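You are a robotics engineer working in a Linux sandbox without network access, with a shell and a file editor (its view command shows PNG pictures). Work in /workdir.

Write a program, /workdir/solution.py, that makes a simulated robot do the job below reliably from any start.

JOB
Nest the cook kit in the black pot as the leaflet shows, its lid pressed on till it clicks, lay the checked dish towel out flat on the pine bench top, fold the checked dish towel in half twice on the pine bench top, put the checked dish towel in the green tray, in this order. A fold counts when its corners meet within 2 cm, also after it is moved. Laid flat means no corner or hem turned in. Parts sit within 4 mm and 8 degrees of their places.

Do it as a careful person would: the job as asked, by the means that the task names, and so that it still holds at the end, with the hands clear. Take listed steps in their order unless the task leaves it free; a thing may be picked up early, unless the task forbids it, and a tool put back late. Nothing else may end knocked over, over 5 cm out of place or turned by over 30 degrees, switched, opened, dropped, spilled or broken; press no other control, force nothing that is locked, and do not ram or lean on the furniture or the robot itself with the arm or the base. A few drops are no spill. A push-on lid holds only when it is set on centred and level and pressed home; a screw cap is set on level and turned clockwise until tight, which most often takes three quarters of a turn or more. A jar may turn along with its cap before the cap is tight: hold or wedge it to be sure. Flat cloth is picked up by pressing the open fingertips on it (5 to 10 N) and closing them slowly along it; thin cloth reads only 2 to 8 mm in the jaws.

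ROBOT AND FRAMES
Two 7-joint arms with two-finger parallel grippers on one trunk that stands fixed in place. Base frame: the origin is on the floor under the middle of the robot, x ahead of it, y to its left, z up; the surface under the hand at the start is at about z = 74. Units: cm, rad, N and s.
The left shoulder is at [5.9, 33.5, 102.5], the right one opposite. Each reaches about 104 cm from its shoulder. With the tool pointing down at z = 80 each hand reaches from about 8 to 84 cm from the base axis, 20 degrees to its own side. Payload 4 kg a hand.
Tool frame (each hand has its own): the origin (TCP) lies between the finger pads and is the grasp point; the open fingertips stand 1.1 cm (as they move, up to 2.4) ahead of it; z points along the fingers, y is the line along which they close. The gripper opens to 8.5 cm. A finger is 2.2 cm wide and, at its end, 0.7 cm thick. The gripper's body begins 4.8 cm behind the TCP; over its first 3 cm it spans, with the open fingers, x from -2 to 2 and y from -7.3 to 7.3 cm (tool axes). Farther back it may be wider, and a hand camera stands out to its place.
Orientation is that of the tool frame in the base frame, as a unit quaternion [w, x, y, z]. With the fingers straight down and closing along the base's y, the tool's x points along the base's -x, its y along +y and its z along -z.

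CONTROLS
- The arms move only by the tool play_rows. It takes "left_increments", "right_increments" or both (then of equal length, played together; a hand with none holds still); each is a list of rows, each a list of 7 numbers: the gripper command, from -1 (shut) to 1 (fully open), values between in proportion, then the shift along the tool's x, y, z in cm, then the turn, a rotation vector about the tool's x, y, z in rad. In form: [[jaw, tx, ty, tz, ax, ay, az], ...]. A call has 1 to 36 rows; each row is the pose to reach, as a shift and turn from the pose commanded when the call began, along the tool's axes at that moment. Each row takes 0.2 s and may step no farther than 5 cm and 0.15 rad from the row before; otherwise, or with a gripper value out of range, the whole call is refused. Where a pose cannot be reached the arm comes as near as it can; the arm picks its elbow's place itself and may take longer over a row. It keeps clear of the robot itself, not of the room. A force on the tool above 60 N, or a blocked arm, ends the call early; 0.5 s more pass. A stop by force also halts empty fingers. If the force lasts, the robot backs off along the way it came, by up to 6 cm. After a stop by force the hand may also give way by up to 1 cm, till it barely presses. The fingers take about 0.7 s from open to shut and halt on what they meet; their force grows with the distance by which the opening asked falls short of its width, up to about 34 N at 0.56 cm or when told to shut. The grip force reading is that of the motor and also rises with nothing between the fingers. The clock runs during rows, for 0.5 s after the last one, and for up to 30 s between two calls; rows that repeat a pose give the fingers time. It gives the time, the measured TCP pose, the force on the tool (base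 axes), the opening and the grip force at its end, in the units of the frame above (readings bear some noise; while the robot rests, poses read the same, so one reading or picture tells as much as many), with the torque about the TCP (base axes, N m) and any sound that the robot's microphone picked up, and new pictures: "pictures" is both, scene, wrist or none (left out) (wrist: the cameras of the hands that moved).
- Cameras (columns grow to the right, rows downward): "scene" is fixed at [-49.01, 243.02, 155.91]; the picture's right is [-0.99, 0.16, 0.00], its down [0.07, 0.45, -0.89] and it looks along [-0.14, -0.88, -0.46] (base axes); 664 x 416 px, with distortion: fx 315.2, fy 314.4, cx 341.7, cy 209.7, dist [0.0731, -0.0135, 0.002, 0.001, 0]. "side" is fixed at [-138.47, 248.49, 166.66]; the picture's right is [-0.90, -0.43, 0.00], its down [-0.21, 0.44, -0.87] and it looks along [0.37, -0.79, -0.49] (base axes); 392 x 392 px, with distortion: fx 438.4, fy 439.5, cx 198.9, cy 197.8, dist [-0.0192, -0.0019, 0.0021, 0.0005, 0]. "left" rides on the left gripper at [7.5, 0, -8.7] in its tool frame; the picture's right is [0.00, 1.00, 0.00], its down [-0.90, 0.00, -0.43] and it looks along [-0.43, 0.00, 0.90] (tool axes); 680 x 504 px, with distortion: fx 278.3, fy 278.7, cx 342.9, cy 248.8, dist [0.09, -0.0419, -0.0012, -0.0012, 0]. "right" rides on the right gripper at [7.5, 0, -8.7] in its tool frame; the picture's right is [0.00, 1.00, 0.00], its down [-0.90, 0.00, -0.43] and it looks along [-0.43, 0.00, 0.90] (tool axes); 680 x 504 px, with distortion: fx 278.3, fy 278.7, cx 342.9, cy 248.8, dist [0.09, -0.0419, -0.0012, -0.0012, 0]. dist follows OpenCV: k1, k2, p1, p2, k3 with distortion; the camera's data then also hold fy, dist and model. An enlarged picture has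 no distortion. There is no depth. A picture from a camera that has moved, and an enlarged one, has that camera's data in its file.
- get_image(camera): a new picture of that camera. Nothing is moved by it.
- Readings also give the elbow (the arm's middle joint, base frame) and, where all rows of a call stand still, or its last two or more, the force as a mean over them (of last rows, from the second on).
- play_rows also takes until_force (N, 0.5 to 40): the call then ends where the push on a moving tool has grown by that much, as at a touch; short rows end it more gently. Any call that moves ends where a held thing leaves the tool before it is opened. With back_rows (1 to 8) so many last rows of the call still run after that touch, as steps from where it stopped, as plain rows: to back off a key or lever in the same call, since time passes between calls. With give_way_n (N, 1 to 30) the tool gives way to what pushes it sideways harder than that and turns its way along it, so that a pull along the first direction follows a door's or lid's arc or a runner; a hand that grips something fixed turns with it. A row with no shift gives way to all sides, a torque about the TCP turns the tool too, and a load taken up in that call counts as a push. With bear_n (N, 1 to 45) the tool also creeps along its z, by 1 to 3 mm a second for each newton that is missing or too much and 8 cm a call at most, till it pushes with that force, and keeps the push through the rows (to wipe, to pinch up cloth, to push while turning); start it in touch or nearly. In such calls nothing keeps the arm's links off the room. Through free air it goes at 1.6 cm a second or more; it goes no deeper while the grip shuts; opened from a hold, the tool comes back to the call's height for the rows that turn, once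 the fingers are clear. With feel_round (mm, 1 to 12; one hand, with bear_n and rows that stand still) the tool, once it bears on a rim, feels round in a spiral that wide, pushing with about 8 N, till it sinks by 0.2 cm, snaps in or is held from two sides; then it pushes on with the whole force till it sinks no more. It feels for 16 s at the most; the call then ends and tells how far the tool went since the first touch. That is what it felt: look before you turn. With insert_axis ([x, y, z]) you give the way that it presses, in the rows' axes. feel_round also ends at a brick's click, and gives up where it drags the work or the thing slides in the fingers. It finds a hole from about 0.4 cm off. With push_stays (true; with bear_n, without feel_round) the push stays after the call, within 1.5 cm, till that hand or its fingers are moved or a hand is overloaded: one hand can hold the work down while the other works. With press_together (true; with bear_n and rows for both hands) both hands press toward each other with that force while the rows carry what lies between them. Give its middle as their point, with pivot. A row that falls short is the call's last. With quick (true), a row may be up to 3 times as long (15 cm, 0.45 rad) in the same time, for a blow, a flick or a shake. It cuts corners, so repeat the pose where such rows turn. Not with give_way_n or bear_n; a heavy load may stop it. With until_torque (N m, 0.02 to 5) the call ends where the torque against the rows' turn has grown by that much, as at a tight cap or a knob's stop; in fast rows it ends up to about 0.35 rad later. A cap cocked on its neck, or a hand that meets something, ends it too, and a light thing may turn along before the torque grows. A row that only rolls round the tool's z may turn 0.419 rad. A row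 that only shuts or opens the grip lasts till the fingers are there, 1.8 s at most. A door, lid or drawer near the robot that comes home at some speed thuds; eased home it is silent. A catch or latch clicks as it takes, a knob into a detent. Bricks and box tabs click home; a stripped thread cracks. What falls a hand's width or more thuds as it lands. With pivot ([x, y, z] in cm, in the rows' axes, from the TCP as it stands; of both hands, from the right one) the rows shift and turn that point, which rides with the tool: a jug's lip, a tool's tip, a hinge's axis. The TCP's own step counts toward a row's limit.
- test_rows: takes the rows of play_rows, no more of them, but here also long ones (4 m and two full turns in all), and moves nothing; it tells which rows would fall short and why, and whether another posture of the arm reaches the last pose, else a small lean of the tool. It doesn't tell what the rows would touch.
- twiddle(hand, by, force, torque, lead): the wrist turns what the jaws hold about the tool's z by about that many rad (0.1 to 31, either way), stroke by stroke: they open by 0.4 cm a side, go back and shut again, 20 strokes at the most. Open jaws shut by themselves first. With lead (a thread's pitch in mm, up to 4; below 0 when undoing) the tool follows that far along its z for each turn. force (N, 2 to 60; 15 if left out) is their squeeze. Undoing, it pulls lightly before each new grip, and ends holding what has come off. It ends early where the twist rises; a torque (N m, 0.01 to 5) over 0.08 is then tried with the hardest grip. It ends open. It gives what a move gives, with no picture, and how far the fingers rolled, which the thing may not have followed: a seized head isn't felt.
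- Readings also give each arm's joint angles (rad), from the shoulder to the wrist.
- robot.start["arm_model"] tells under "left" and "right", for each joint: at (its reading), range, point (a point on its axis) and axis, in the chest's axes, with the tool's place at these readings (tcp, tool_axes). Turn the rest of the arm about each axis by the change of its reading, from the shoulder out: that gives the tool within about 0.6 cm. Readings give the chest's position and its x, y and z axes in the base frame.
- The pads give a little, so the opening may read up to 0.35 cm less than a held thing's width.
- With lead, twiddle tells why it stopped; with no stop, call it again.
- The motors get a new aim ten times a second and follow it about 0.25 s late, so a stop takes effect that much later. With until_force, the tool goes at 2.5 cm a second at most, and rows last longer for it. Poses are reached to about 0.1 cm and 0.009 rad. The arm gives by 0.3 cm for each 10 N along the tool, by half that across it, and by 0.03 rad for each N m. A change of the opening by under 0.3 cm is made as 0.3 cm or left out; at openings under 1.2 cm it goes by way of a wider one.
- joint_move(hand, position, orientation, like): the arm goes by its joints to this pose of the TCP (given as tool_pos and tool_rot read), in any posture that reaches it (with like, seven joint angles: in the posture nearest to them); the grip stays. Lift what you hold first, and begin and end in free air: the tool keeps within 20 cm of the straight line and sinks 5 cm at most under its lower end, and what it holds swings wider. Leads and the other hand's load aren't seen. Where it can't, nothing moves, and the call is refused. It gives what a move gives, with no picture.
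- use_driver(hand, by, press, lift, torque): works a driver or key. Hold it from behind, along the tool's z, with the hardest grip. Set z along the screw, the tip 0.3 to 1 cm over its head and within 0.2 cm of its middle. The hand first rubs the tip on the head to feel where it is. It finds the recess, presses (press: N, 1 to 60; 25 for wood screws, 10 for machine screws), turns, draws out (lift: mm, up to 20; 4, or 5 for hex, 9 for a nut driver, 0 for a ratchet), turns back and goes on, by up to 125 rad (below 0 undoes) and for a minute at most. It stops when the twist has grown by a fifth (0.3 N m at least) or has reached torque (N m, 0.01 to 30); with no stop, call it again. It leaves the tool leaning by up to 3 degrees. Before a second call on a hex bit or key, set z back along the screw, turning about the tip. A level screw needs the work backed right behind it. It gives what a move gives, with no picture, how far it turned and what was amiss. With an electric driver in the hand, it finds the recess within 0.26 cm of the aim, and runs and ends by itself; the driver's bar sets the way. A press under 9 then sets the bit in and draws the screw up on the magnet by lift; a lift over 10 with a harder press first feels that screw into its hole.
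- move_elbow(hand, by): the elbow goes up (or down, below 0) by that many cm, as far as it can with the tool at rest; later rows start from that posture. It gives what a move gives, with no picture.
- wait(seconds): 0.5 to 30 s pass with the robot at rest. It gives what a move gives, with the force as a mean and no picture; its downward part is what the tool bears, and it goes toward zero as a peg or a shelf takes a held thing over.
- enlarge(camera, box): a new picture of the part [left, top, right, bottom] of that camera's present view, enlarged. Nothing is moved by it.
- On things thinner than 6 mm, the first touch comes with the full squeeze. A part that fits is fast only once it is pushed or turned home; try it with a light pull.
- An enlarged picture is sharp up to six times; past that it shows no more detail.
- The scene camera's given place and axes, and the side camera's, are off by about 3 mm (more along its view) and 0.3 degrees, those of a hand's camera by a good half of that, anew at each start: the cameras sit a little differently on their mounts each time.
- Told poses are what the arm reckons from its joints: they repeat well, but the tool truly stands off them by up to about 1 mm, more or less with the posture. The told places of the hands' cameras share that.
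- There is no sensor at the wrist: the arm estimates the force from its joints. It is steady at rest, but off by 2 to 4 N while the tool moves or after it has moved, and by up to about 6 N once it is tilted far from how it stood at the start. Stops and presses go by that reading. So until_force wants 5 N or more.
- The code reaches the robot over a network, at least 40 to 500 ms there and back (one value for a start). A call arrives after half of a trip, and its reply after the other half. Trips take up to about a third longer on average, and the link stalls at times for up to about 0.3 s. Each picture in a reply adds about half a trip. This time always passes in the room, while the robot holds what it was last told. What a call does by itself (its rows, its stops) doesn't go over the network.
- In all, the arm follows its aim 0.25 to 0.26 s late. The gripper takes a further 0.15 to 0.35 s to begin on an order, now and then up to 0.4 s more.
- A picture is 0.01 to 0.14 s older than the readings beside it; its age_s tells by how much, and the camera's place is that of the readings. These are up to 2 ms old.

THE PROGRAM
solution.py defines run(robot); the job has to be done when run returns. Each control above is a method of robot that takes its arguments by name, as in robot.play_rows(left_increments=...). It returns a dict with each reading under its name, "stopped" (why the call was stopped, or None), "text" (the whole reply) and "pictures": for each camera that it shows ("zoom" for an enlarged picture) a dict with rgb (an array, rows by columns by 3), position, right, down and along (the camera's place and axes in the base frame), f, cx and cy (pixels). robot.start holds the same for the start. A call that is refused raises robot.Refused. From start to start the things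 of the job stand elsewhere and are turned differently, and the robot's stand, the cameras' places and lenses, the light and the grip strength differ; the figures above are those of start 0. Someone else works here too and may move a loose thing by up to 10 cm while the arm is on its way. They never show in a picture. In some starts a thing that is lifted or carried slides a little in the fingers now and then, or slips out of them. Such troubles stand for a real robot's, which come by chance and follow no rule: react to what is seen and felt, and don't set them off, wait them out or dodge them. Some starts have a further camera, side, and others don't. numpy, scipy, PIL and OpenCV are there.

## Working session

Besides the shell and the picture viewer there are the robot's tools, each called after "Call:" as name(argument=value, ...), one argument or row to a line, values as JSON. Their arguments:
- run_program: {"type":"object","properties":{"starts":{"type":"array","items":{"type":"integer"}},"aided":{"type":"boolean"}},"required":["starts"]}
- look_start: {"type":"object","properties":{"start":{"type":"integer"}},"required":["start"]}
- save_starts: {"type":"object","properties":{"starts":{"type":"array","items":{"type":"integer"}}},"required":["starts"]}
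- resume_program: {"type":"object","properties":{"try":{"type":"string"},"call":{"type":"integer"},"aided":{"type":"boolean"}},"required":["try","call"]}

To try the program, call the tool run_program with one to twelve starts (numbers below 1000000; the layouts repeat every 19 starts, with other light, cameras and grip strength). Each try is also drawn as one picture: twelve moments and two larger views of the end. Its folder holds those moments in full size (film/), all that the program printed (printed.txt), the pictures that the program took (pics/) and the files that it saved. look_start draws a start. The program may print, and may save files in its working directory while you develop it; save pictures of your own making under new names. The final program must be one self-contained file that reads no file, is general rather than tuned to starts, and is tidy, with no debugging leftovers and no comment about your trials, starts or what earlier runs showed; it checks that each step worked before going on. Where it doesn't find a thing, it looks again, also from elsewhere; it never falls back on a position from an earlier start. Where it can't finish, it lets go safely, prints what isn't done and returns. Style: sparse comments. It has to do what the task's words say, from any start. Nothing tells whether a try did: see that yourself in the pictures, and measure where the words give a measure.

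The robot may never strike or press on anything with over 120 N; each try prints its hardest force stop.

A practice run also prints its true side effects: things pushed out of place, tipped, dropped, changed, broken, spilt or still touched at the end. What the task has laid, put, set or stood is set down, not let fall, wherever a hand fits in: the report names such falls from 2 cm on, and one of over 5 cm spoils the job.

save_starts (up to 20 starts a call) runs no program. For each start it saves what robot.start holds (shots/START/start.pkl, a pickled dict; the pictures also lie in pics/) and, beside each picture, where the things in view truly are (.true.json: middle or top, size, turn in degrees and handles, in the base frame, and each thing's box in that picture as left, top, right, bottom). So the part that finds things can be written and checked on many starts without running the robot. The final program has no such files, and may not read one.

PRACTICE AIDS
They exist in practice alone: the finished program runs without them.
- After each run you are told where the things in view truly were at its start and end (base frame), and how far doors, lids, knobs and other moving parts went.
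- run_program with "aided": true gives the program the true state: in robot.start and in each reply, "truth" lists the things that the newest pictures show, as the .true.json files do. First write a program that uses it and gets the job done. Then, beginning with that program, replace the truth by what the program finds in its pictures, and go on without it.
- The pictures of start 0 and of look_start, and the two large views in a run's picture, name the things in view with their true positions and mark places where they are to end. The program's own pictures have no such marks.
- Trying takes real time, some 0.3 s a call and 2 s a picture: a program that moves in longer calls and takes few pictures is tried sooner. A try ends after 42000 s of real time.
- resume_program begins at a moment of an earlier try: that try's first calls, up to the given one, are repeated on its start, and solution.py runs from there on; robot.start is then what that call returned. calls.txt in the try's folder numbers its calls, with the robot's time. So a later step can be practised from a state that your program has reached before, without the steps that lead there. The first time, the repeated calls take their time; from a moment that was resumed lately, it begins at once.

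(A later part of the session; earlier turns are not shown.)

View /workdir/v/m0.png

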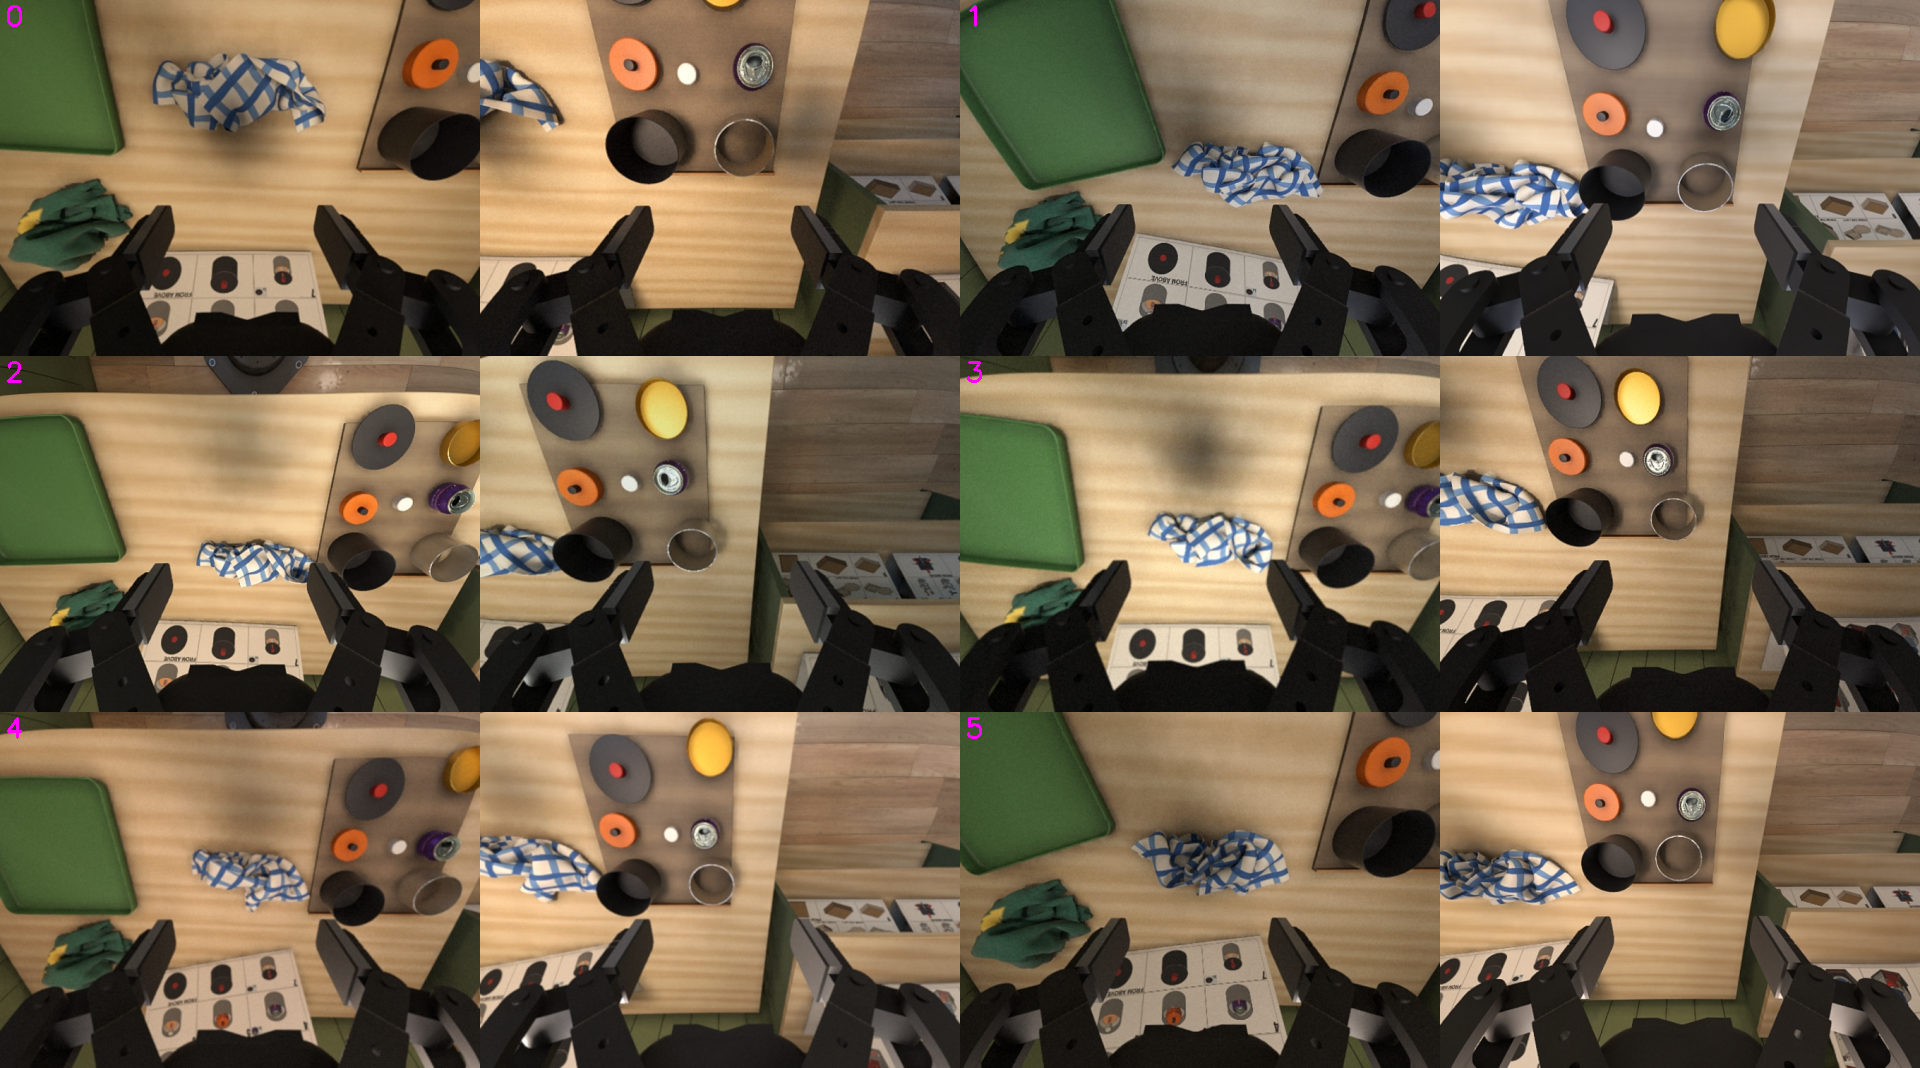

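View /workdir/v/m1.png

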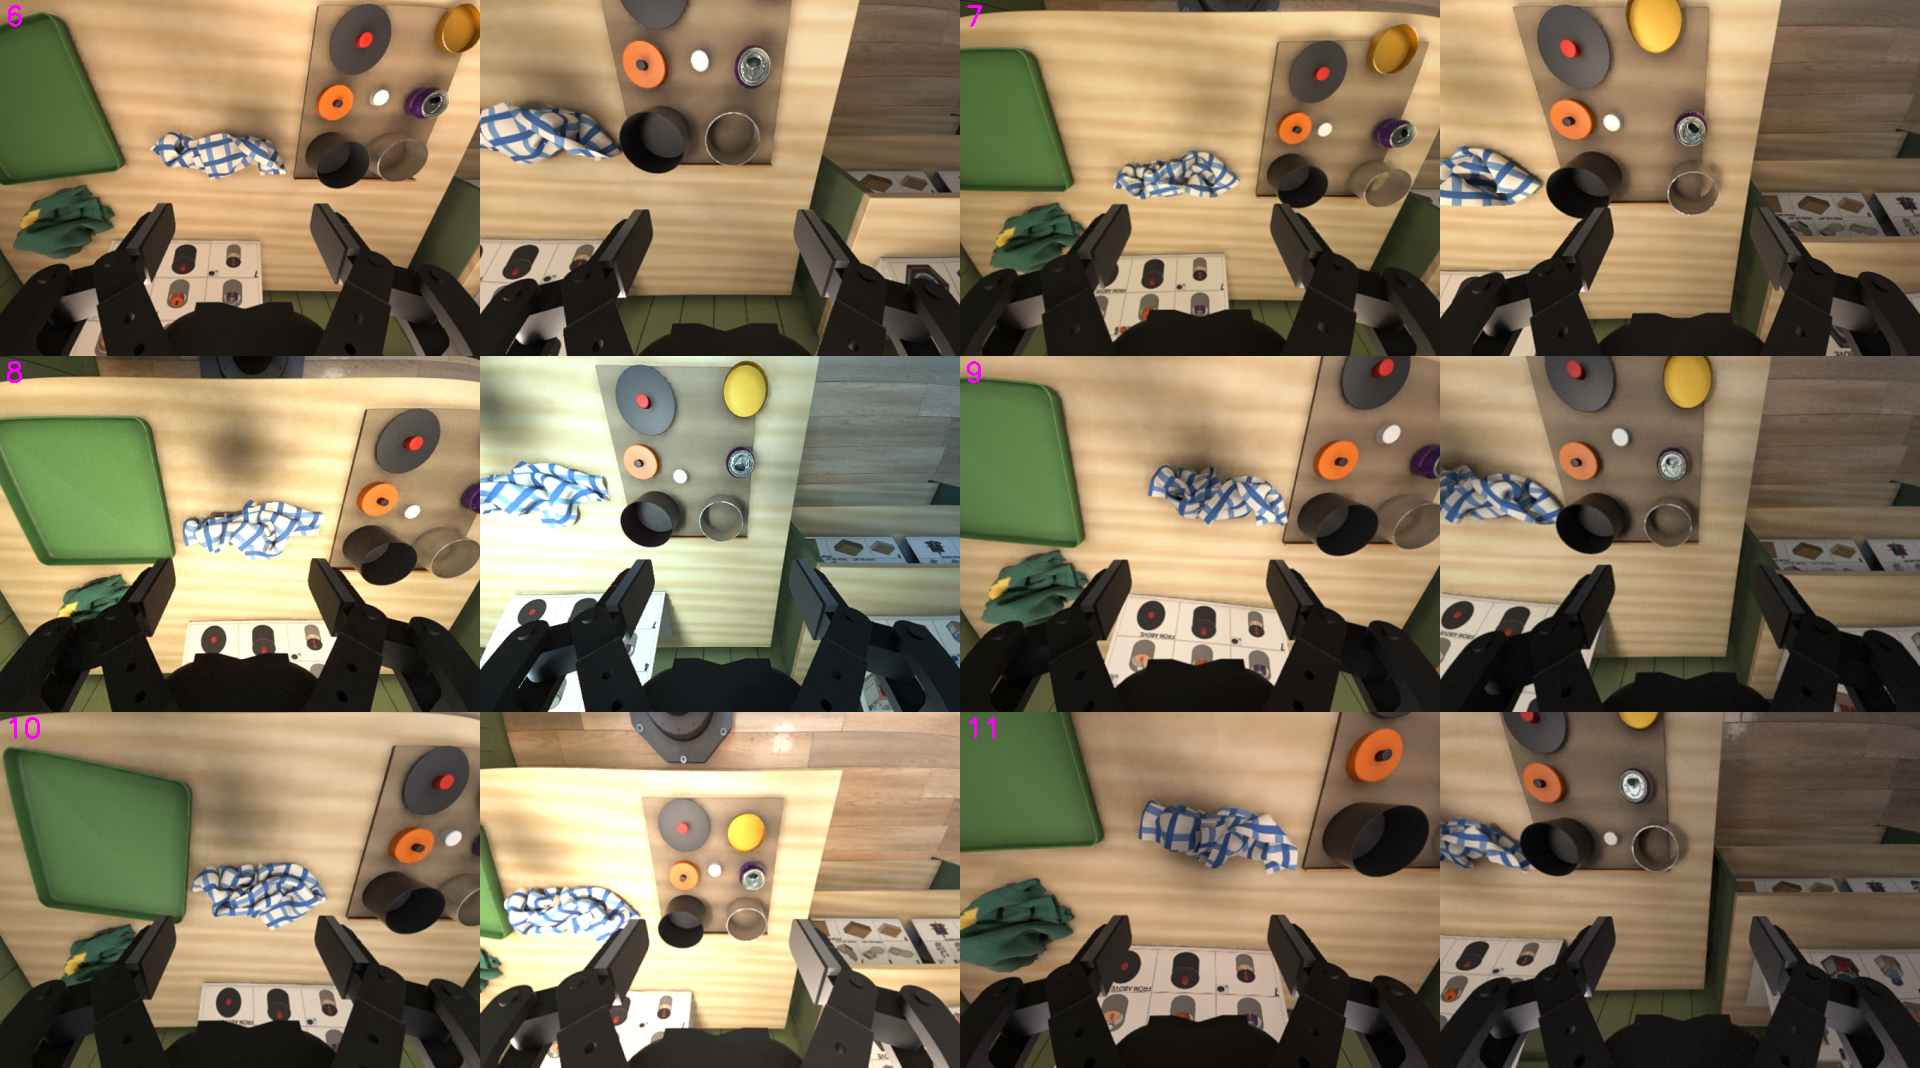

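View /workdir/v/m2.png

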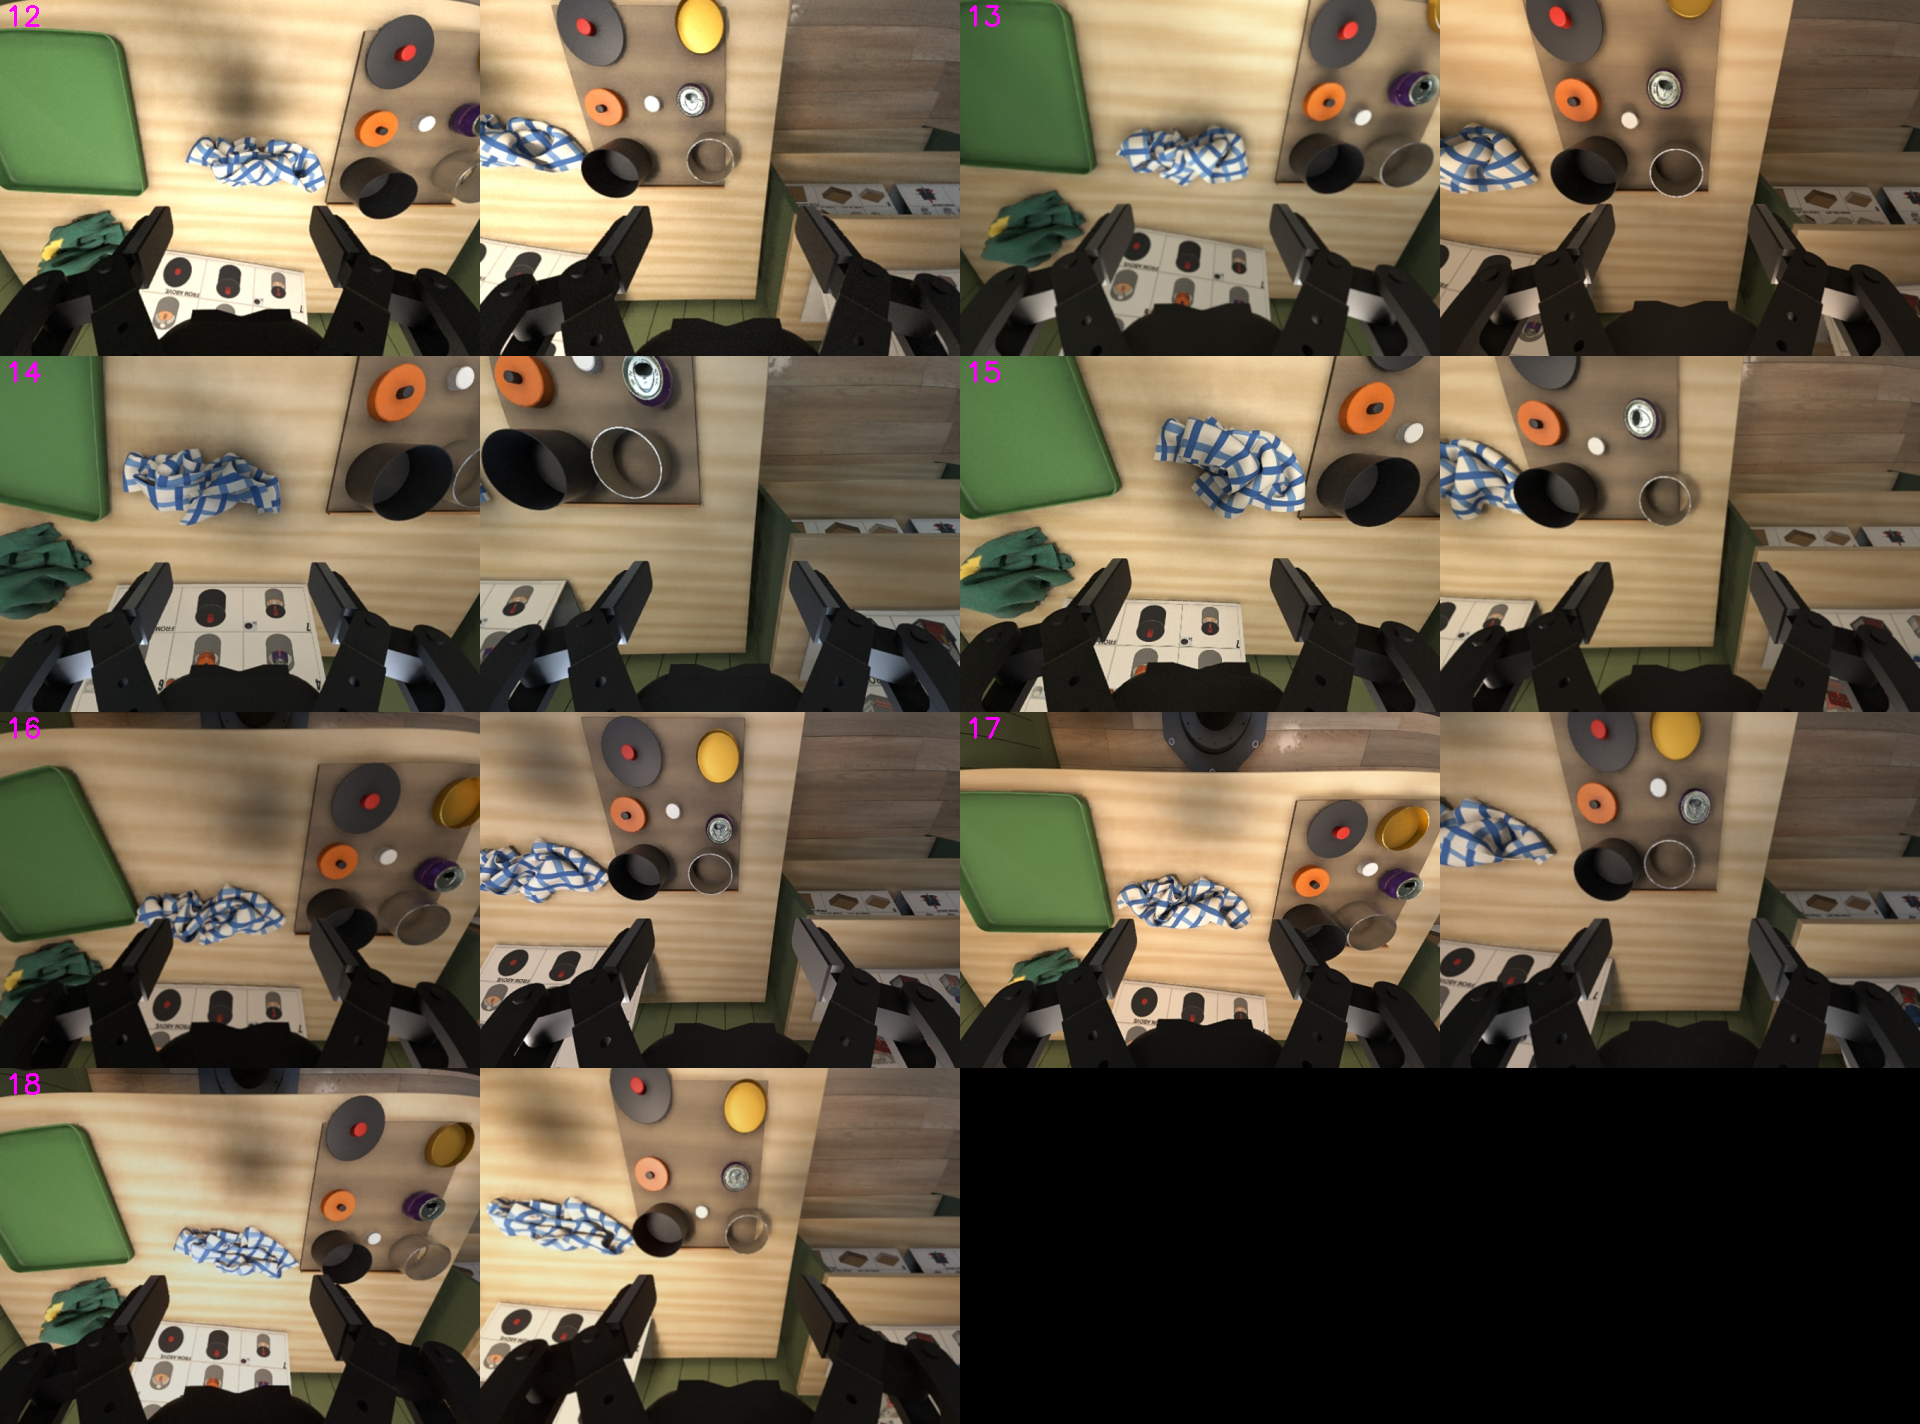

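```bash
cd /workdir; mkdir -p dev; cat > dev/base0.py <<'EOF'
import numpy as np, cv2, pickle
from scipy.spatial.transform import Rotation as Rot

DOWN = np.diag([-1.0, 1.0, -1.0])

def down(yaw=0.0, pitch=0.0, roll=0.0):
    return Rot.from_euler('z', yaw).as_matrix() @ Rot.from_euler('y', -pitch).as_matrix() @ Rot.from_euler('x', roll).as_matrix() @ DOWN

def quat_mat(q):
    return Rot.from_quat([q[1], q[2], q[3], q[0]]).as_matrix()

class Bot:
    def __init__(s, robot):
        s.r = robot
        s.last = robot.start
        s.p = {h: np.array(s.last[h + '_tool_pos'], float) for h in ('left', 'right')}
        s.R = {h: quat_mat(s.last[h + '_tool_rot']) for h in ('left', 'right')}
        s.jaw = {h: 1.0 for h in ('left', 'right')}
    def rows(s, h, poses):
        return [[float(j), *map(float, s.R[h].T @ (p - s.p[h])), *map(float, Rot.from_matrix(s.R[h].T @ R).as_rotvec())] for p, R, j in poses]
    def go(s, h, p=None, R=None, jaw=None, step=4.0, **kw):
        p = s.p[h] if p is None else np.array(p, float)
        R = s.R[h] if R is None else R
        jaw = s.jaw[h] if jaw is None else jaw
        rv = Rot.from_matrix(s.R[h].T @ R).as_rotvec()
        n = int(max(1, np.ceil(np.linalg.norm(p - s.p[h]) / step), np.ceil(np.linalg.norm(rv) / 0.13)))
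        poses = [(s.p[h] + (p - s.p[h]) * (i + 1) / n, s.R[h] @ Rot.from_rotvec(rv * (i + 1) / n).as_matrix(), jaw) for i in range(n)]
        s.last = s.r.play_rows(**{h + '_increments': s.rows(h, poses)}, **kw)
        s.p[h], s.R[h], s.jaw[h] = p, R, jaw
        if s.last['stopped']:
            s.p[h] = np.array(s.last[h + '_tool_pos'], float)
        return s.last
EOF
cat dev/base0.py > solution.py; cat >> solution.py <<'EOF'

def run(robot):
    b = Bot(robot)
    print(robot.start.get('truth'))
    keep = []
    r = b.go('right', [62, -24.8, 108], down(0, 0.8), pictures='wrist'); print(r['text']); keep.append(r['pictures'])
    r = robot.enlarge(camera='right', box=[170, 40, 510, 290]); keep.append(r['pictures']); print(r['text'], r.keys())
    r = b.go('right', [66, -24.8, 112], down(0, 1.1), pictures='wrist'); print(r['text']); keep.append(r['pictures'])
    r = robot.enlarge(camera='right', box=[170, 40, 510, 290]); keep.append(r['pictures'])
    r = b.go('right', [50, -24.8, 105], down(0, 0))
    for p, R in (([42, 20, 92], down()), ([52, 20, 92], down()), ([36, 18, 90], down(0, 0.5)), ([44, 18, 90], down(0, 0.6)), ([40, 8, 88], down(0.9, 0.6))):
        r = b.go('left', p, R, pictures='wrist'); print(r['text']); keep.append(r['pictures'])
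        r = robot.enlarge(camera='left', box=[150, 10, 530, 290]); keep.append(r['pictures'])
    pickle.dump(keep, open('keep.pkl', 'wb'))
EOF
```

```text
(no output)
```

Call:
run_program(
  starts=[0],
  aided=true,
)

```text
start 0: the program ran to its end; ended at 16 s after 15 calls; force stops 0; side effects: none; picture: runs/002_start0/film.png
truly, at the start (base frame, cm): windscreen ring middle [52.5, 23.5, 77.7], turned -90.0 degrees; brass dish middle [31.0, 20.2, 75.9], turned 76.0 degrees; purple can stove middle [41.5, 24.5, 77.2], turned -90.0 degrees; orange flame cover middle [41.3, 7.5, 76.7], turned -90.0 degrees; white fuel measure middle [42.2, 14.9, 75.7], turned 149.0 degrees; billy lid middle [29.2, 8.0, 76.3], turned -14.0 degrees; checked dish towel middle [44.8, -21.9, 76.7], its own corners [[47.0, -34.4, 74.1], [41.2, -24.8, 74.1], [51.6, -10.4, 74.1], [45.3, -27.0, 80.6]], 15% lying open; pine bench top top [61.5, -20.5, 74.0], turned 90.0 degrees; camp tray top [40.0, -56.0, 74.4], turned -93.0 degrees; black billy pot middle [52.3, 8.8, 78.8], turned -90.0 degrees; cook kit board middle [42.5, 16.0, 75.0], turned -90.0 degrees; cook kit leaflet middle [90.4, -24.8, 87.3], turned -90.0 degrees
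truly, at the end (base frame, cm): windscreen ring middle [52.5, 23.5, 77.7], turned -90.0 degrees; brass dish middle [31.0, 20.2, 75.9], turned 76.0 degrees; purple can stove middle [41.5, 24.5, 77.2], turned -90.0 degrees; orange flame cover middle [41.3, 7.5, 76.7], turned -90.0 degrees; white fuel measure middle [42.2, 14.9, 75.7], turned 149.0 degrees; billy lid middle [29.2, 8.0, 76.3], turned -14.0 degrees; checked dish towel middle [44.8, -21.9, 76.7], its own corners [[47.0, -34.4, 74.1], [41.2, -24.8, 74.1], [51.6, -10.4, 74.1], [45.3, -27.0, 80.6]], 15% lying open; pine bench top top [61.5, -20.5, 74.0], turned 90.0 degrees; camp tray top [40.0, -56.0, 74.4], turned -93.0 degrees; cook kit board middle [42.5, 16.0, 75.0], turned -90.0 degrees; black billy pot middle [52.3, 8.8, 78.8], turned -90.0 degrees; green tray middle [40.0, -56.0, 75.5], turned -93.0 degrees
elbow: [24.3, -42.79, 139.1]
left joints allow a turn about the tool's z of: [1.047, -6.283]
chest position: [0.01, -0.01, 102.47]
chest axes: [[1.0, 0.0, 0.0], [0.0, 1.0, 0.0001], [0.0, -0.0001, 1.0]]
time: 12.7
left_tool_pos: [35.94, 17.96, 90.0]
left_tool_rot: [0.248, -0.002, 0.969, 0.0]
left_force: [0.8, 0.2, 1.9]
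left_moment: [-0.13, 0.53, 0.07]
left_finger_gap: 8.51
left_grip_force: 0.0
left_joint angles: [0.473, 0.145, -0.34, 2.471, 1.197, 0.433, 1.248]
left_elbow: [11.5, 30.8, 144.12]
right_tool_pos: [49.98, -24.82, 104.99]
right_tool_rot: [0.002, 0.001, 1.0, -0.002]
right_force: [0.1, 0.1, -0.9]
right_moment: [-0.12, -0.06, -0.01]
right_finger_gap: 8.51
right_grip_force: 0.1
right_joint angles: [-0.449, 0.529, -1.058, 1.412, 0.463, 1.461, 2.543]
right_elbow: [24.3, -42.79, 139.1]
left joints allow a turn about the tool's z of: [1.745, -4.363]
chest position: [0.01, -0.0, 102.47]
chest axes: [[1.0, 0.0, 0.0], [0.0, 1.0, 0.0], [0.0, 0.0, 1.0]]
time: 14.0
left_tool_pos: [43.97, 18.02, 89.98]
left_tool_rot: [0.293, -0.002, 0.956, 0.001]
left_force: [0.2, 0.6, 2.0]
left_moment: [-0.23, 0.43, -0.06]
left_finger_gap: 8.51
left_grip_force: 0.0
left_joint angles: [0.475, 0.262, -0.183, 2.384, 1.574, 0.393, 1.023]
left_elbow: [15.88, 28.6, 143.09]
right_tool_pos: [49.99, -24.82, 104.99]
right_tool_rot: [0.003, 0.001, 1.0, -0.002]
right_force: [-0.3, -0.8, -0.9]
right_moment: [0.11, -0.15, -0.05]
right_finger_gap: 8.51
right_grip_force: 0.1
right_joint angles: [-0.449, 0.529, -1.058, 1.412, 0.463, 1.461, 2.543]
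right_elbow: [24.3, -42.79, 139.1]
left joints allow a turn about the tool's z of: [1.92, -4.014]
chest position: [0.01, -0.0, 102.47]
chest axes: [[1.0, 0.0, 0.0], [0.0, 1.0, 0.0], [0.0, 0.0, 1.0]]
time: 16.2
left_tool_pos: [40.0, 7.98, 87.98]
left_tool_rot: [0.268, -0.418, 0.859, 0.128]
left_force: [0.8, 1.2, 0.2]
left_moment: [-0.26, 0.28, 0.03]
left_finger_gap: 8.51
left_grip_force: 0.1
left_joint angles: [0.859, 0.632, -0.255, 1.792, 0.773, 1.155, 0.672]
left_elbow: [22.59, 14.59, 136.5]
right_tool_pos: [49.99, -24.82, 104.99]
right_tool_rot: [0.002, 0.001, 1.0, -0.002]
right_force: [-0.5, -1.4, -1.4]
right_moment: [0.17, -0.01, 0.11]
right_finger_gap: 8.51
right_grip_force: 0.1
right_joint angles: [-0.449, 0.529, -1.058, 1.412, 0.463, 1.461, 2.543]
right_elbow: [24.3, -42.79, 139.1]
left joints allow a turn about the tool's z of: [2.618, -4.538]
chest position: [0.01, -0.0, 102.47]
chest axes: [[1.0, 0.0, 0.0], [0.0, 1.0, 0.0], [0.0, 0.0, 1.0]]
```

```bash
cd /workdir; ls runs/002_start0 runs/002_start0/*/; head -c 3500 runs/002_start0/printed.txt; cat runs/002_start0/calls.txt
```

```text
runs/002_start0:
calls.txt
film
film.png
keep.pkl
pics
printed.txt
solution.py

runs/002_start0/film/:
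00_0s.png
01_0s.png
02_8s.png
03_8s.png
04_8s.png
05_8s.png
06_13s.png
07_13s.png
08_13s.png
09_13s.png
10_16s.png
11_16s.png

runs/002_start0/pics/:
000_left.json
000_left.png
000_right.json
000_right.png
000_scene.json
000_scene.png
000_side.json
000_side.png
001_right.json
001_right.png
002_zoom.json
002_zoom.png
003_right.json
003_right.png
004_zoom.json
004_zoom.png
007_left.json
007_left.png
008_zoom.json
008_zoom.png
009_left.json
009_left.png
010_zoom.json
010_zoom.png
011_left.json
011_left.png
013_zoom.json
013_zoom.png
014_left.json
014_left.png
015_zoom.json
015_zoom.png
016_left.json
016_left.png
017_zoom.json
017_zoom.png
[{'name': 'windscreen ring', 'centre': [52.5, 23.5, 77.7], 'size': [9.3, 9.3, 5.6], 'yaw': -90.0, 'tilt': 0, 'foot_top_z': [74.9, 80.5]}, {'name': 'brass dish', 'centre': [31.0, 20.2, 75.9], 'size': [7.7, 7.7, 2.0], 'yaw': 76.0, 'tilt': 0, 'foot_top_z': [74.9, 76.9]}, {'name': 'purple can stove', 'centre': [41.5, 24.5, 77.2], 'size': [5.8, 5.8, 4.5], 'yaw': -90.0, 'tilt': 0, 'foot_top_z': [74.9, 79.4]}, {'name': 'orange flame cover', 'centre': [41.3, 7.5, 76.7], 'size': [6.5, 6.5, 3.6], 'yaw': -90.0, 'tilt': 0, 'foot_top_z': [74.9, 78.5]}, {'name': 'white fuel measure', 'centre': [42.2, 14.9, 75.7], 'size': [2.8, 2.8, 1.6], 'yaw': 149.0, 'tilt': 0, 'foot_top_z': [74.9, 76.5]}, {'name': 'billy lid', 'centre': [29.2, 8.0, 76.3], 'size': [10.4, 10.4, 2.8], 'yaw': -14.0, 'tilt': 0, 'foot_top_z': [74.9, 77.7]}, {'name': 'checked dish towel', 'centre': [44.8, -21.9, 76.7], 'corners': [[40.4, -33.0, 74.5], [46.6, -35.7, 74.7], [49.7, -7.1, 75.3], [44.0, -8.9, 74.2]], 'top_z': 82.7, 'own_corners': [[47.0, -34.4, 74.1], [41.2, -24.8, 74.1], [51.6, -10.4, 74.1], [45.3, -27.0, 80.6]], 'lies_open': 0.15}, {'name': 'pine bench top', 'top': [61.5, -20.5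, 74.0], 'size': [121.0, 79.0], 'yaw': 90.0}, {'name': 'camp tray', 'top': [40.0, -56.0, 74.4], 'size': [28.4, 28.4], 'yaw': -93.0}, {'name': 'black billy pot', 'centre': [52.3, 8.8, 78.8], 'size': [10.0, 10.0, 7.8], 'yaw': -90.0, 'tilt': 0, 'foot_top_z': [74.9, 82.7]}, {'name': 'cook kit board', 'centre': [42.5, 16.0, 75.0], 'size': [28.0, 33.0, 2.1], 'yaw': -90.0, 'tilt': 0, 'foot_top_z': [74.0, 76.1]}, {'name': 'cook kit leaflet', 'centre': [90.4, -24.8, 87.3], 'size': [42.0, 19.3, 26.5], 'yaw': -90.0, 'tilt': 0, 'foot_top_z': [74.0, 100.5]}]
time: 2.2
left_tool_pos: [50.46, 20.14, 100.96]
left_tool_rot: [0.0, 0.0, 1.0, 0.0]
left_force: [0.9, 0.6, 0.2]
left_moment: [-0.13, 0.23, 0.06]
left_finger_gap: 8.51
left_grip_force: 0.0
left_joint angles: [-0.14, 0.478, -0.658, 1.459, 0.297, 1.306, 2.601]
left_elbow: [24.8, 36.3, 140.0]
right_tool_pos: [61.98, -24.83, 108.01]
right_tool_rot: [0.39, 0.0, 0.921, -0.002]
right_force: [-1.1, -3.7, -2.9]
right_moment: [-0.06, -0.19, 0.23]
right_finger_gap: 8.51
right_grip_force: 0.0
right_joint angles: [-0.447, 0.255, -0.84, 1.864, 0.976, 0.496, 2.101]
right_elbow: [14.91, -38.09, 143.33]
right joints allow a turn about the tool's z of: [6.283, -1.047]
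chest position: [0.01, -0.0, 102.47]
chest axes: [[1.0, 0.0, 0.0], [0.0, 1.0, 0.0], [0.0, 0.0, 1.0]]
2.05 times; it has an f, cx and cy of its own dict_keys(['stopped', 'text', '2.05 times; it has an f, cx and cy of its own', 'truth', 'pictures'])
time: 4.0
left_tool_pos: [50.46, 20.15, 100.96]
left_tool_rot: [0.0, -0.001, 1.0, 0.0]
left_force: [0.7, 0.8, 0.2]
left_moment: [-0.15, 0.2, 0.06]
left_finger_gap: 8.51
left_grip_force: 0.1
left_joint angles: [-0.141, 0.478, -0.658, 1.459, 0.297, 1.306, 2.601]
left_elbow: [24.8, 36.3, 140.0]
right_tool_pos: [65.98, -24.87, 111.97]
right_tool_rot: [0.522, 0.001, 0.853, -0.001]
right_force: [0.1, -1.1, -2.0]
right_moment: [-0.53, -0.21, 0.2]
right_finger_gap: 8.51
right_grip_force: 0.0
right_joint angles: [-0.269, 0.234, -0.618, 1.977, 1.934, 0.387, 1.148]
right_elbow: [14.89, -36.1, 143.52]
right joints allow a turn about the tool's z of: [4.538, -3.142]
chest position: [0.01, -0.0, 102.47]
chest axes: [[1.0, 0.0, 0.0], [0.0, 1.0, 0.0], [0.0, 0.0, 1.0]]
time: 8.9
left_tool_pos: [42.0, 19.94, 91.99]
left_tool_rot: [0.001, -0.001, 1.0, 0.0]
left_force: [1.3, 0.2, 0.8]
left_mo1 2.2 s play_rows
2 2.3 s enlarge
3 4.0 s play_rows
4 4.2 s enlarge
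5 7.5 s play_rows
6 8.9 s play_rows
7 9.0 s enlarge
8 10.3 s play_rows
9 10.4 s enlarge
10 12.7 s play_rows
11 12.8 s enlarge
12 14.0 s play_rows
13 14.2 s enlarge
14 16.2 s play_rows
15 16.4 s enlarge
```

View /workdir/runs/002_start0/pics/001_right.png

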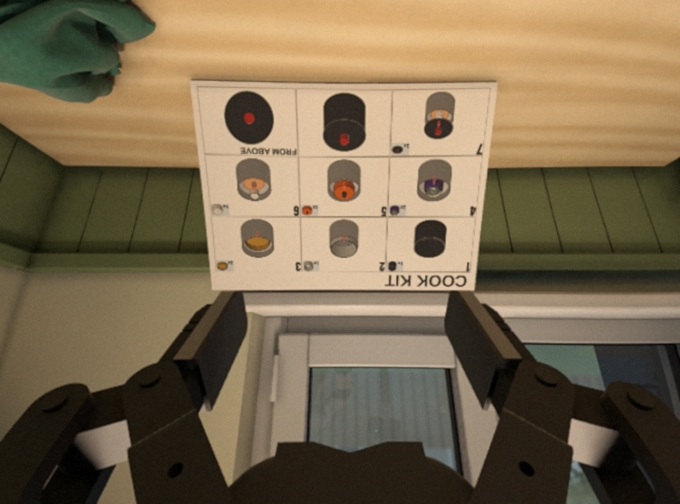

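View /workdir/runs/002_start0/pics/002_zoom.png

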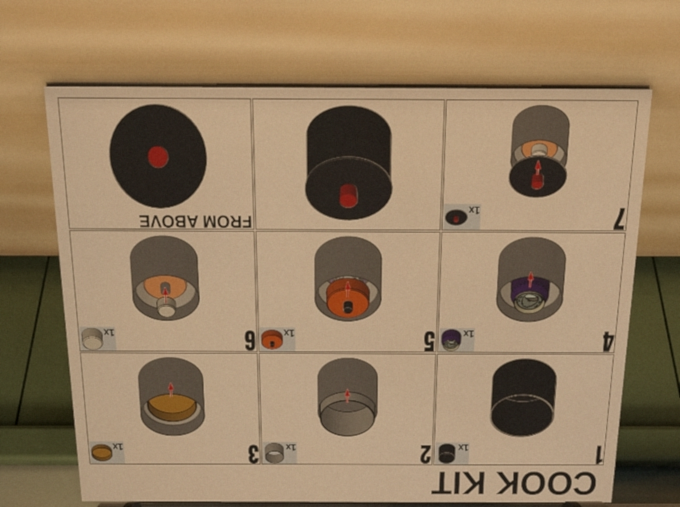

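View /workdir/runs/002_start0/pics/003_right.png

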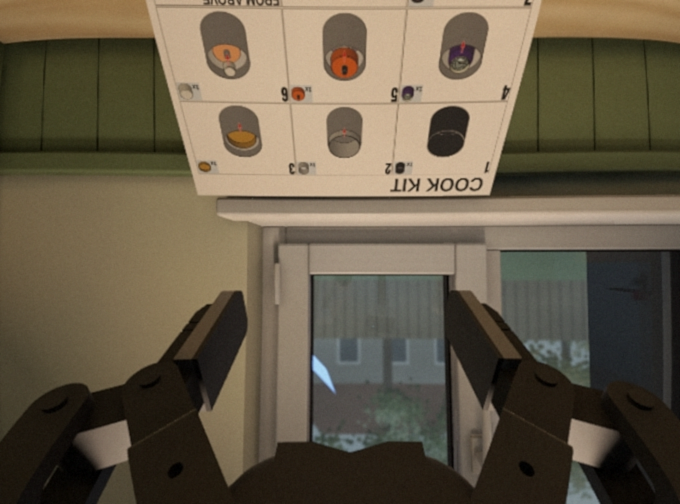

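View /workdir/runs/002_start0/pics/007_left.png

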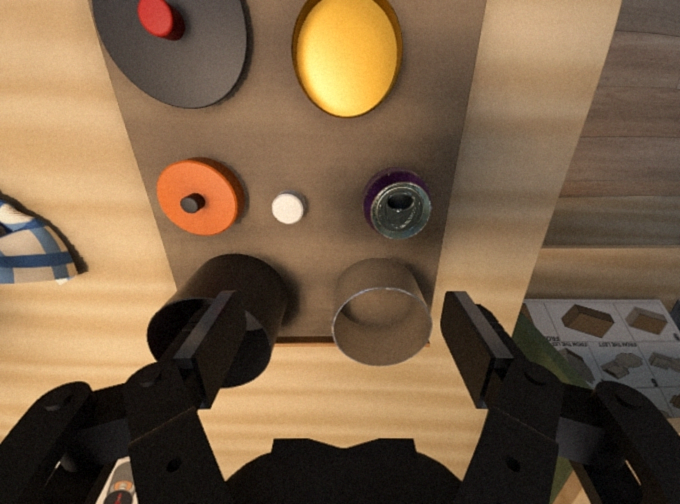

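View /workdir/runs/002_start0/pics/011_left.png

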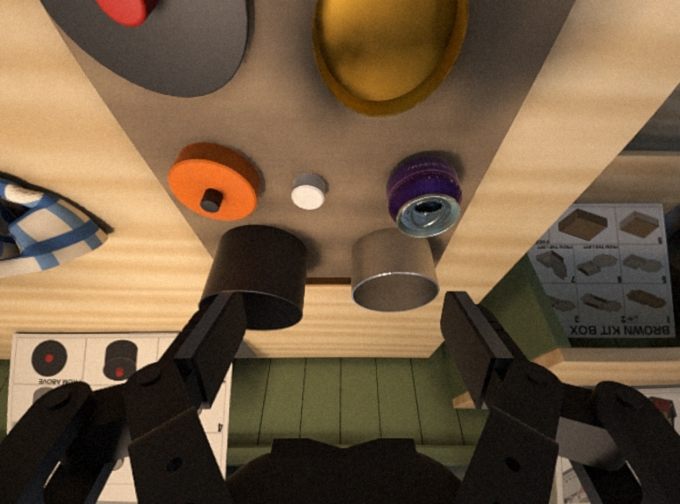

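View /workdir/runs/002_start0/pics/013_zoom.png

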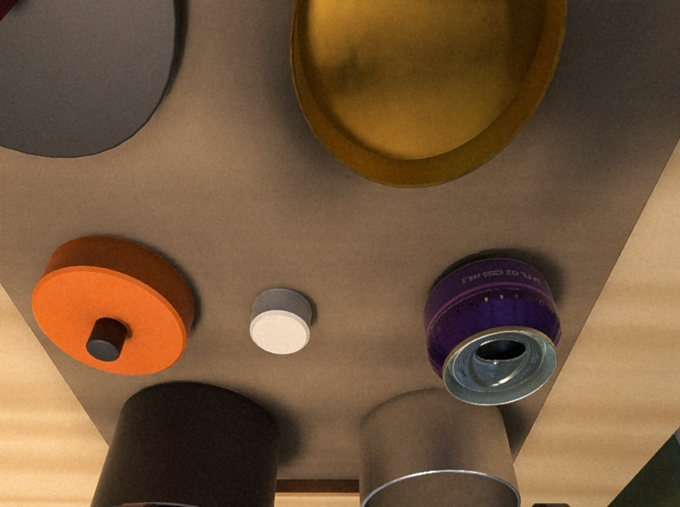

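View /workdir/runs/002_start0/pics/017_zoom.png

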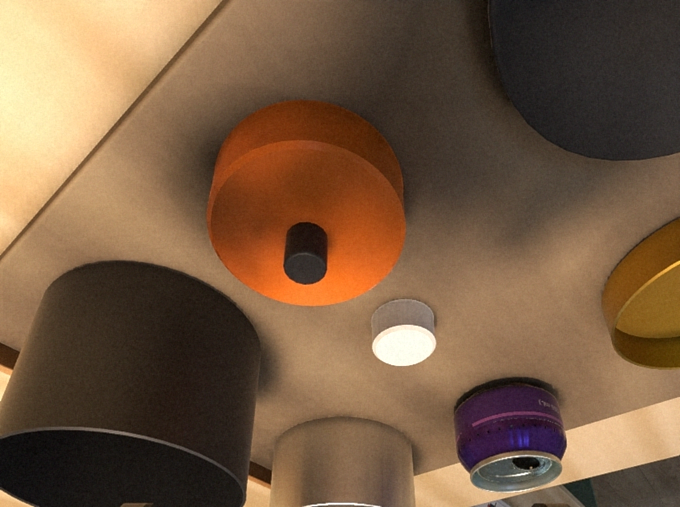

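```bash
cd /workdir; cat > dev/xlib.py <<'EOF'
import numpy as np, cv2, pickle, time
from scipy.spatial.transform import Rotation as Rot

DOWN = np.diag([-1.0, 1.0, -1.0])
HANDS = ('left', 'right')
A = lambda *v: np.array(v, float)

def down(yaw=0.0, pitch=0.0, roll=0.0):
    return Rot.from_euler('z', yaw).as_matrix() @ Rot.from_euler('y', -pitch).as_matrix() @ Rot.from_euler('x', roll).as_matrix() @ DOWN

def quat_mat(q):
    return Rot.from_quat([q[1], q[2], q[3], q[0]]).as_matrix()

def tip_ahead(gap):
    return 1.1 + np.sqrt(5.75 ** 2 - (gap / 2 - 0.57) ** 2) - 4.42

class Bot:
    def __init__(s, robot):
        s.r = robot
        s.keep = []
        s.last = robot.start if 'left_tool_pos' in robot.start else robot.wait(seconds=0.5)
        s.truth = {}
        s.note(robot.start)
        s.gap = {h: (0.0 if s.last[h + '_grip_force'] > 10 else s.last[h + '_finger_gap']) for h in HANDS}
    def note(s, r):
        for t in r.get('truth') or []:
            s.truth[t['name']] = t
        if r.get('pictures'):
            s.keep.append({'pictures': r['pictures'], 'truth': r.get('truth'), 'last': {k: v for k, v in s.last.items() if k not in ('pictures', 'truth')}})
        return r
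    def save(s):
        pickle.dump(s.keep, open('keep.pkl', 'wb'))
    def p(s, h): return np.array(s.last[h + '_tool_pos'], float)
    def R(s, h): return quat_mat(s.last[h + '_tool_rot'])
    def F(s, h): return np.array(s.last[h + '_force'], float)
    def rows(s, h, poses):
        p0, R0 = s.p(h), s.R(h)
        return [[float(np.clip(g / 4.25 - 1, -1, 1)), *map(float, R0.T @ (p - p0)), *map(float, Rot.from_matrix(R0.T @ R).as_rotvec())] for p, R, g in poses]
    def play(s, paths, **kw):
        n = len(next(iter(paths.values())))
        for i in range(0, n, 36):
            k = dict(kw)
            if i + 36 < n: k.pop('pictures', None)
            s.last = s.r.play_rows(**{h + '_increments': s.rows(h, P[i:i + 36]) for h, P in paths.items()}, **k)
            s.note(s.last)
            for h, P in paths.items(): s.gap[h] = P[i:i + 36][-1][2]
            if s.last['stopped']: break
        return s.last
    def line(s, h, p=None, R=None, gap=None, n=None, step=4.0, frm=None):
        p0, R0, g0 = frm or (s.p(h), s.R(h), s.gap[h])
        p = p0 if p is None else np.array(p, float)
        R = R0 if R is None else R
        gap = g0 if gap is None else gap
        rv = Rot.from_matrix(R0.T @ R).as_rotvec()
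        n = n or int(max(1, np.ceil(np.linalg.norm(p - p0) / step), np.ceil(np.linalg.norm(rv) / 0.13)))
        return [(p0 + (p - p0) * (i + 1) / n, R0 @ Rot.from_rotvec(rv * (i + 1) / n).as_matrix(), gap) for i in range(n)]
    def go(s, h, p=None, R=None, gap=None, step=4.0, **kw):
        return s.play({h: s.line(h, p, R, gap, step=step)}, **kw)
    def go2(s, L, Rr, step=4.0, **kw):
        n = max(len(s.line('left', *L, step=step)), len(s.line('right', *Rr, step=step)))
        return s.play({'left': s.line('left', *L, n=n), 'right': s.line('right', *Rr, n=n)}, **kw)
    def jaws(s, h, gaps, **kw):
        hs = HANDS if h == 'both' else (h,)
        s.last = s.r.play_rows(**{k + '_increments': [[float(np.clip(g / 4.25 - 1, -1, 1)), 0, 0, 0, 0, 0, 0] for g in gaps] for k in hs}, **kw)
        for k in hs: s.gap[k] = gaps[-1]
        return s.note(s.last)
    def pic(s, cam):
        return s.note(s.r.get_image(camera=cam))['pictures'][cam]
    def zoom(s, cam, box):
        return s.note(s.r.enlarge(camera=cam, box=[int(v) for v in box]))['pictures']['zoom']
    def say(s, h, tag=''):
        l = s.last
        print(tag, 't', l['time'], l[h + '_tool_pos'], 'F', l[h + '_force'], 'gap', l[h + '_finger_gap'], l[h + '_grip_force'], 'stop:', l['stopped'], [x for x in l['text'].split('\n') if not x.startswith(('left', 'right', 'chest', 'time'))])
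    def towel(s, tag=''):
        t = s.truth['checked dish towel']
        print(tag, 'towel', t['own_corners'], t['lies_open'], t['top_z'])
        return np.array(t['own_corners'])
EOF
cat dev/xlib.py > solution.py; cat >> solution.py <<'EOF'

def run(robot):
    b = Bot(robot)
    C = b.towel()
    c = C[0]
    h = 'right'
    p = A(c[0] - 0.5, c[1] + 1.0, 74 + tip_ahead(4) + 6)
    b.go(h, p, down(), gap=4, pictures='wrist'); b.say(h)
    b.go(h, p - A(0, 0, 6.5), until_force=5, step=0.5); b.say(h, 'touch')
    b.jaws(h, [4] * 4 + list(np.linspace(4, 0, 10)) + [0] * 3, bear_n=7, pictures='wrist'); b.say(h, 'pinch')
    b.go(h, b.p(h) + A(0, 0, 10), pictures='wrist'); b.say(h); b.towel()
    b.go(h, A(48, -20, 128)); b.say(h)
    b.go('left', A(48, 15, 108), down(-np.pi / 2, 1.1), pictures='both'); b.say('left'); b.towel()
    b.save()
EOF
```

```text
(no output)
```

Call:
run_program(
  starts=[0],
  aided=true,
)

```text
start 0: the program ran to its end; ended at 22 s after 6 calls; force stops 0; side effects: camp towel is still touched; picture: runs/003_start0/film.png
truly, at the start (base frame, cm): windscreen ring middle [52.5, 23.5, 77.7], turned -90.0 degrees; brass dish middle [31.0, 20.2, 75.9], turned 76.0 degrees; purple can stove middle [41.5, 24.5, 77.2], turned -90.0 degrees; orange flame cover middle [41.3, 7.5, 76.7], turned -90.0 degrees; white fuel measure middle [42.2, 14.9, 75.7], turned 149.0 degrees; billy lid middle [29.2, 8.0, 76.3], turned -14.0 degrees; checked dish towel middle [44.8, -21.9, 76.7], its own corners [[47.0, -34.4, 74.1], [41.2, -24.8, 74.1], [51.6, -10.4, 74.1], [45.3, -27.0, 80.6]], 15% lying open; pine bench top top [61.5, -20.5, 74.0], turned 90.0 degrees; camp tray top [40.0, -56.0, 74.4], turned -93.0 degrees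; black billy pot middle [52.3, 8.8, 78.8], turned -90.0 degrees; cook kit board middle [42.5, 16.0, 75.0], turned -90.0 degrees; cook kit leaflet middle [90.4, -24.8, 87.3], turned -90.0 degrees
truly, at the end (base frame, cm): windscreen ring middle [52.5, 23.5, 77.7], turned -90.0 degrees; brass dish middle [31.0, 20.2, 75.9], turned 76.0 degrees; purple can stove middle [41.5, 24.5, 77.2], turned -90.0 degrees; orange flame cover middle [41.3, 7.5, 76.7], turned -90.0 degrees; white fuel measure middle [42.2, 14.9, 75.7], turned 149.0 degrees; billy lid middle [29.2, 8.0, 76.3], turned -14.0 degrees; checked dish towel middle [44.6, -20.2, 99.4], its own corners [[47.6, -20.3, 122.1], [47.4, -22.7, 96.3], [48.9, -18.1, 74.1], [42.1, -24.0, 85.9]], 9% lying open; pine bench top top [61.5, -20.5, 74.0], turned 90.0 degrees; camp tray top [40.0, -56.0, 74.4], turned -93.0 degrees; black billy pot middle [52.3, 8.8, 78.8], turned -90.0 degrees; cook kit board middle [42.5, 16.0, 75.0], turned -90.0 degrees
 towel [[47.0, -34.4, 74.1], [41.2, -24.8, 74.1], [51.6, -10.4, 74.1], [45.3, -27.0, 80.6]] 0.15 82.7
 t 2.1 [46.49, -33.47, 82.22] F [-0.5, -2.6, -2.2] gap 4.03 0.0 stop: None []
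touch t 5.5 [46.53, -33.35, 76.4] F [-1.3, -0.6, 0.6] gap 4.03 0.6 stop: stopped in row 13 (right hand): the force on the tool changed by as much as was asked; the commanded pose now lies on the row's line, as far along as the tool got ["stopped in row 13 (right hand): the force on the tool changed by as much as was asked; the commanded pose now lies on the row's line, as far along as the tool got"]
pinch t 11.3 [46.72, -33.38, 76.61] F [0.5, -0.7, 8.4] gap 0.2 33.3 stop: None []
 t 12.6 [46.5, -33.4, 86.12] F [-0.6, -1.2, -2.2] gap 0.16 34.0 stop: None []
 towel [[46.4, -32.8, 82.3], [41.0, -24.8, 74.1], [51.6, -10.4, 74.1], [47.6, -27.1, 80.0]] 0.17 86.0
 t 17.5 [47.72, -20.6, 126.15] F [-2.3, -2.2, 0.2] gap 0.16 34.0 stop: None []
 t 21.5 [48.11, 15.46, 107.39] F [-2.5, -0.7, 1.4] gap 8.51 0.0 stop: None []
 towel [[47.6, -20.3, 122.1], [47.4, -22.7, 96.3], [48.9, -18.1, 74.1], [42.1, -24.0, 85.9]] 0.09 125.3
```

```bash
cd /workdir; ls runs/*/pics | tail -22
```

```text
017_zoom.json
017_zoom.png

runs/003_start0/pics:
000_left.json
000_left.png
000_right.json
000_right.png
000_scene.json
000_scene.png
000_side.json
000_side.png
001_right.json
001_right.png
004_right.json
004_right.png
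006_right.json
006_right.png
009_left.json
009_left.png
009_scene.json
009_scene.png
```

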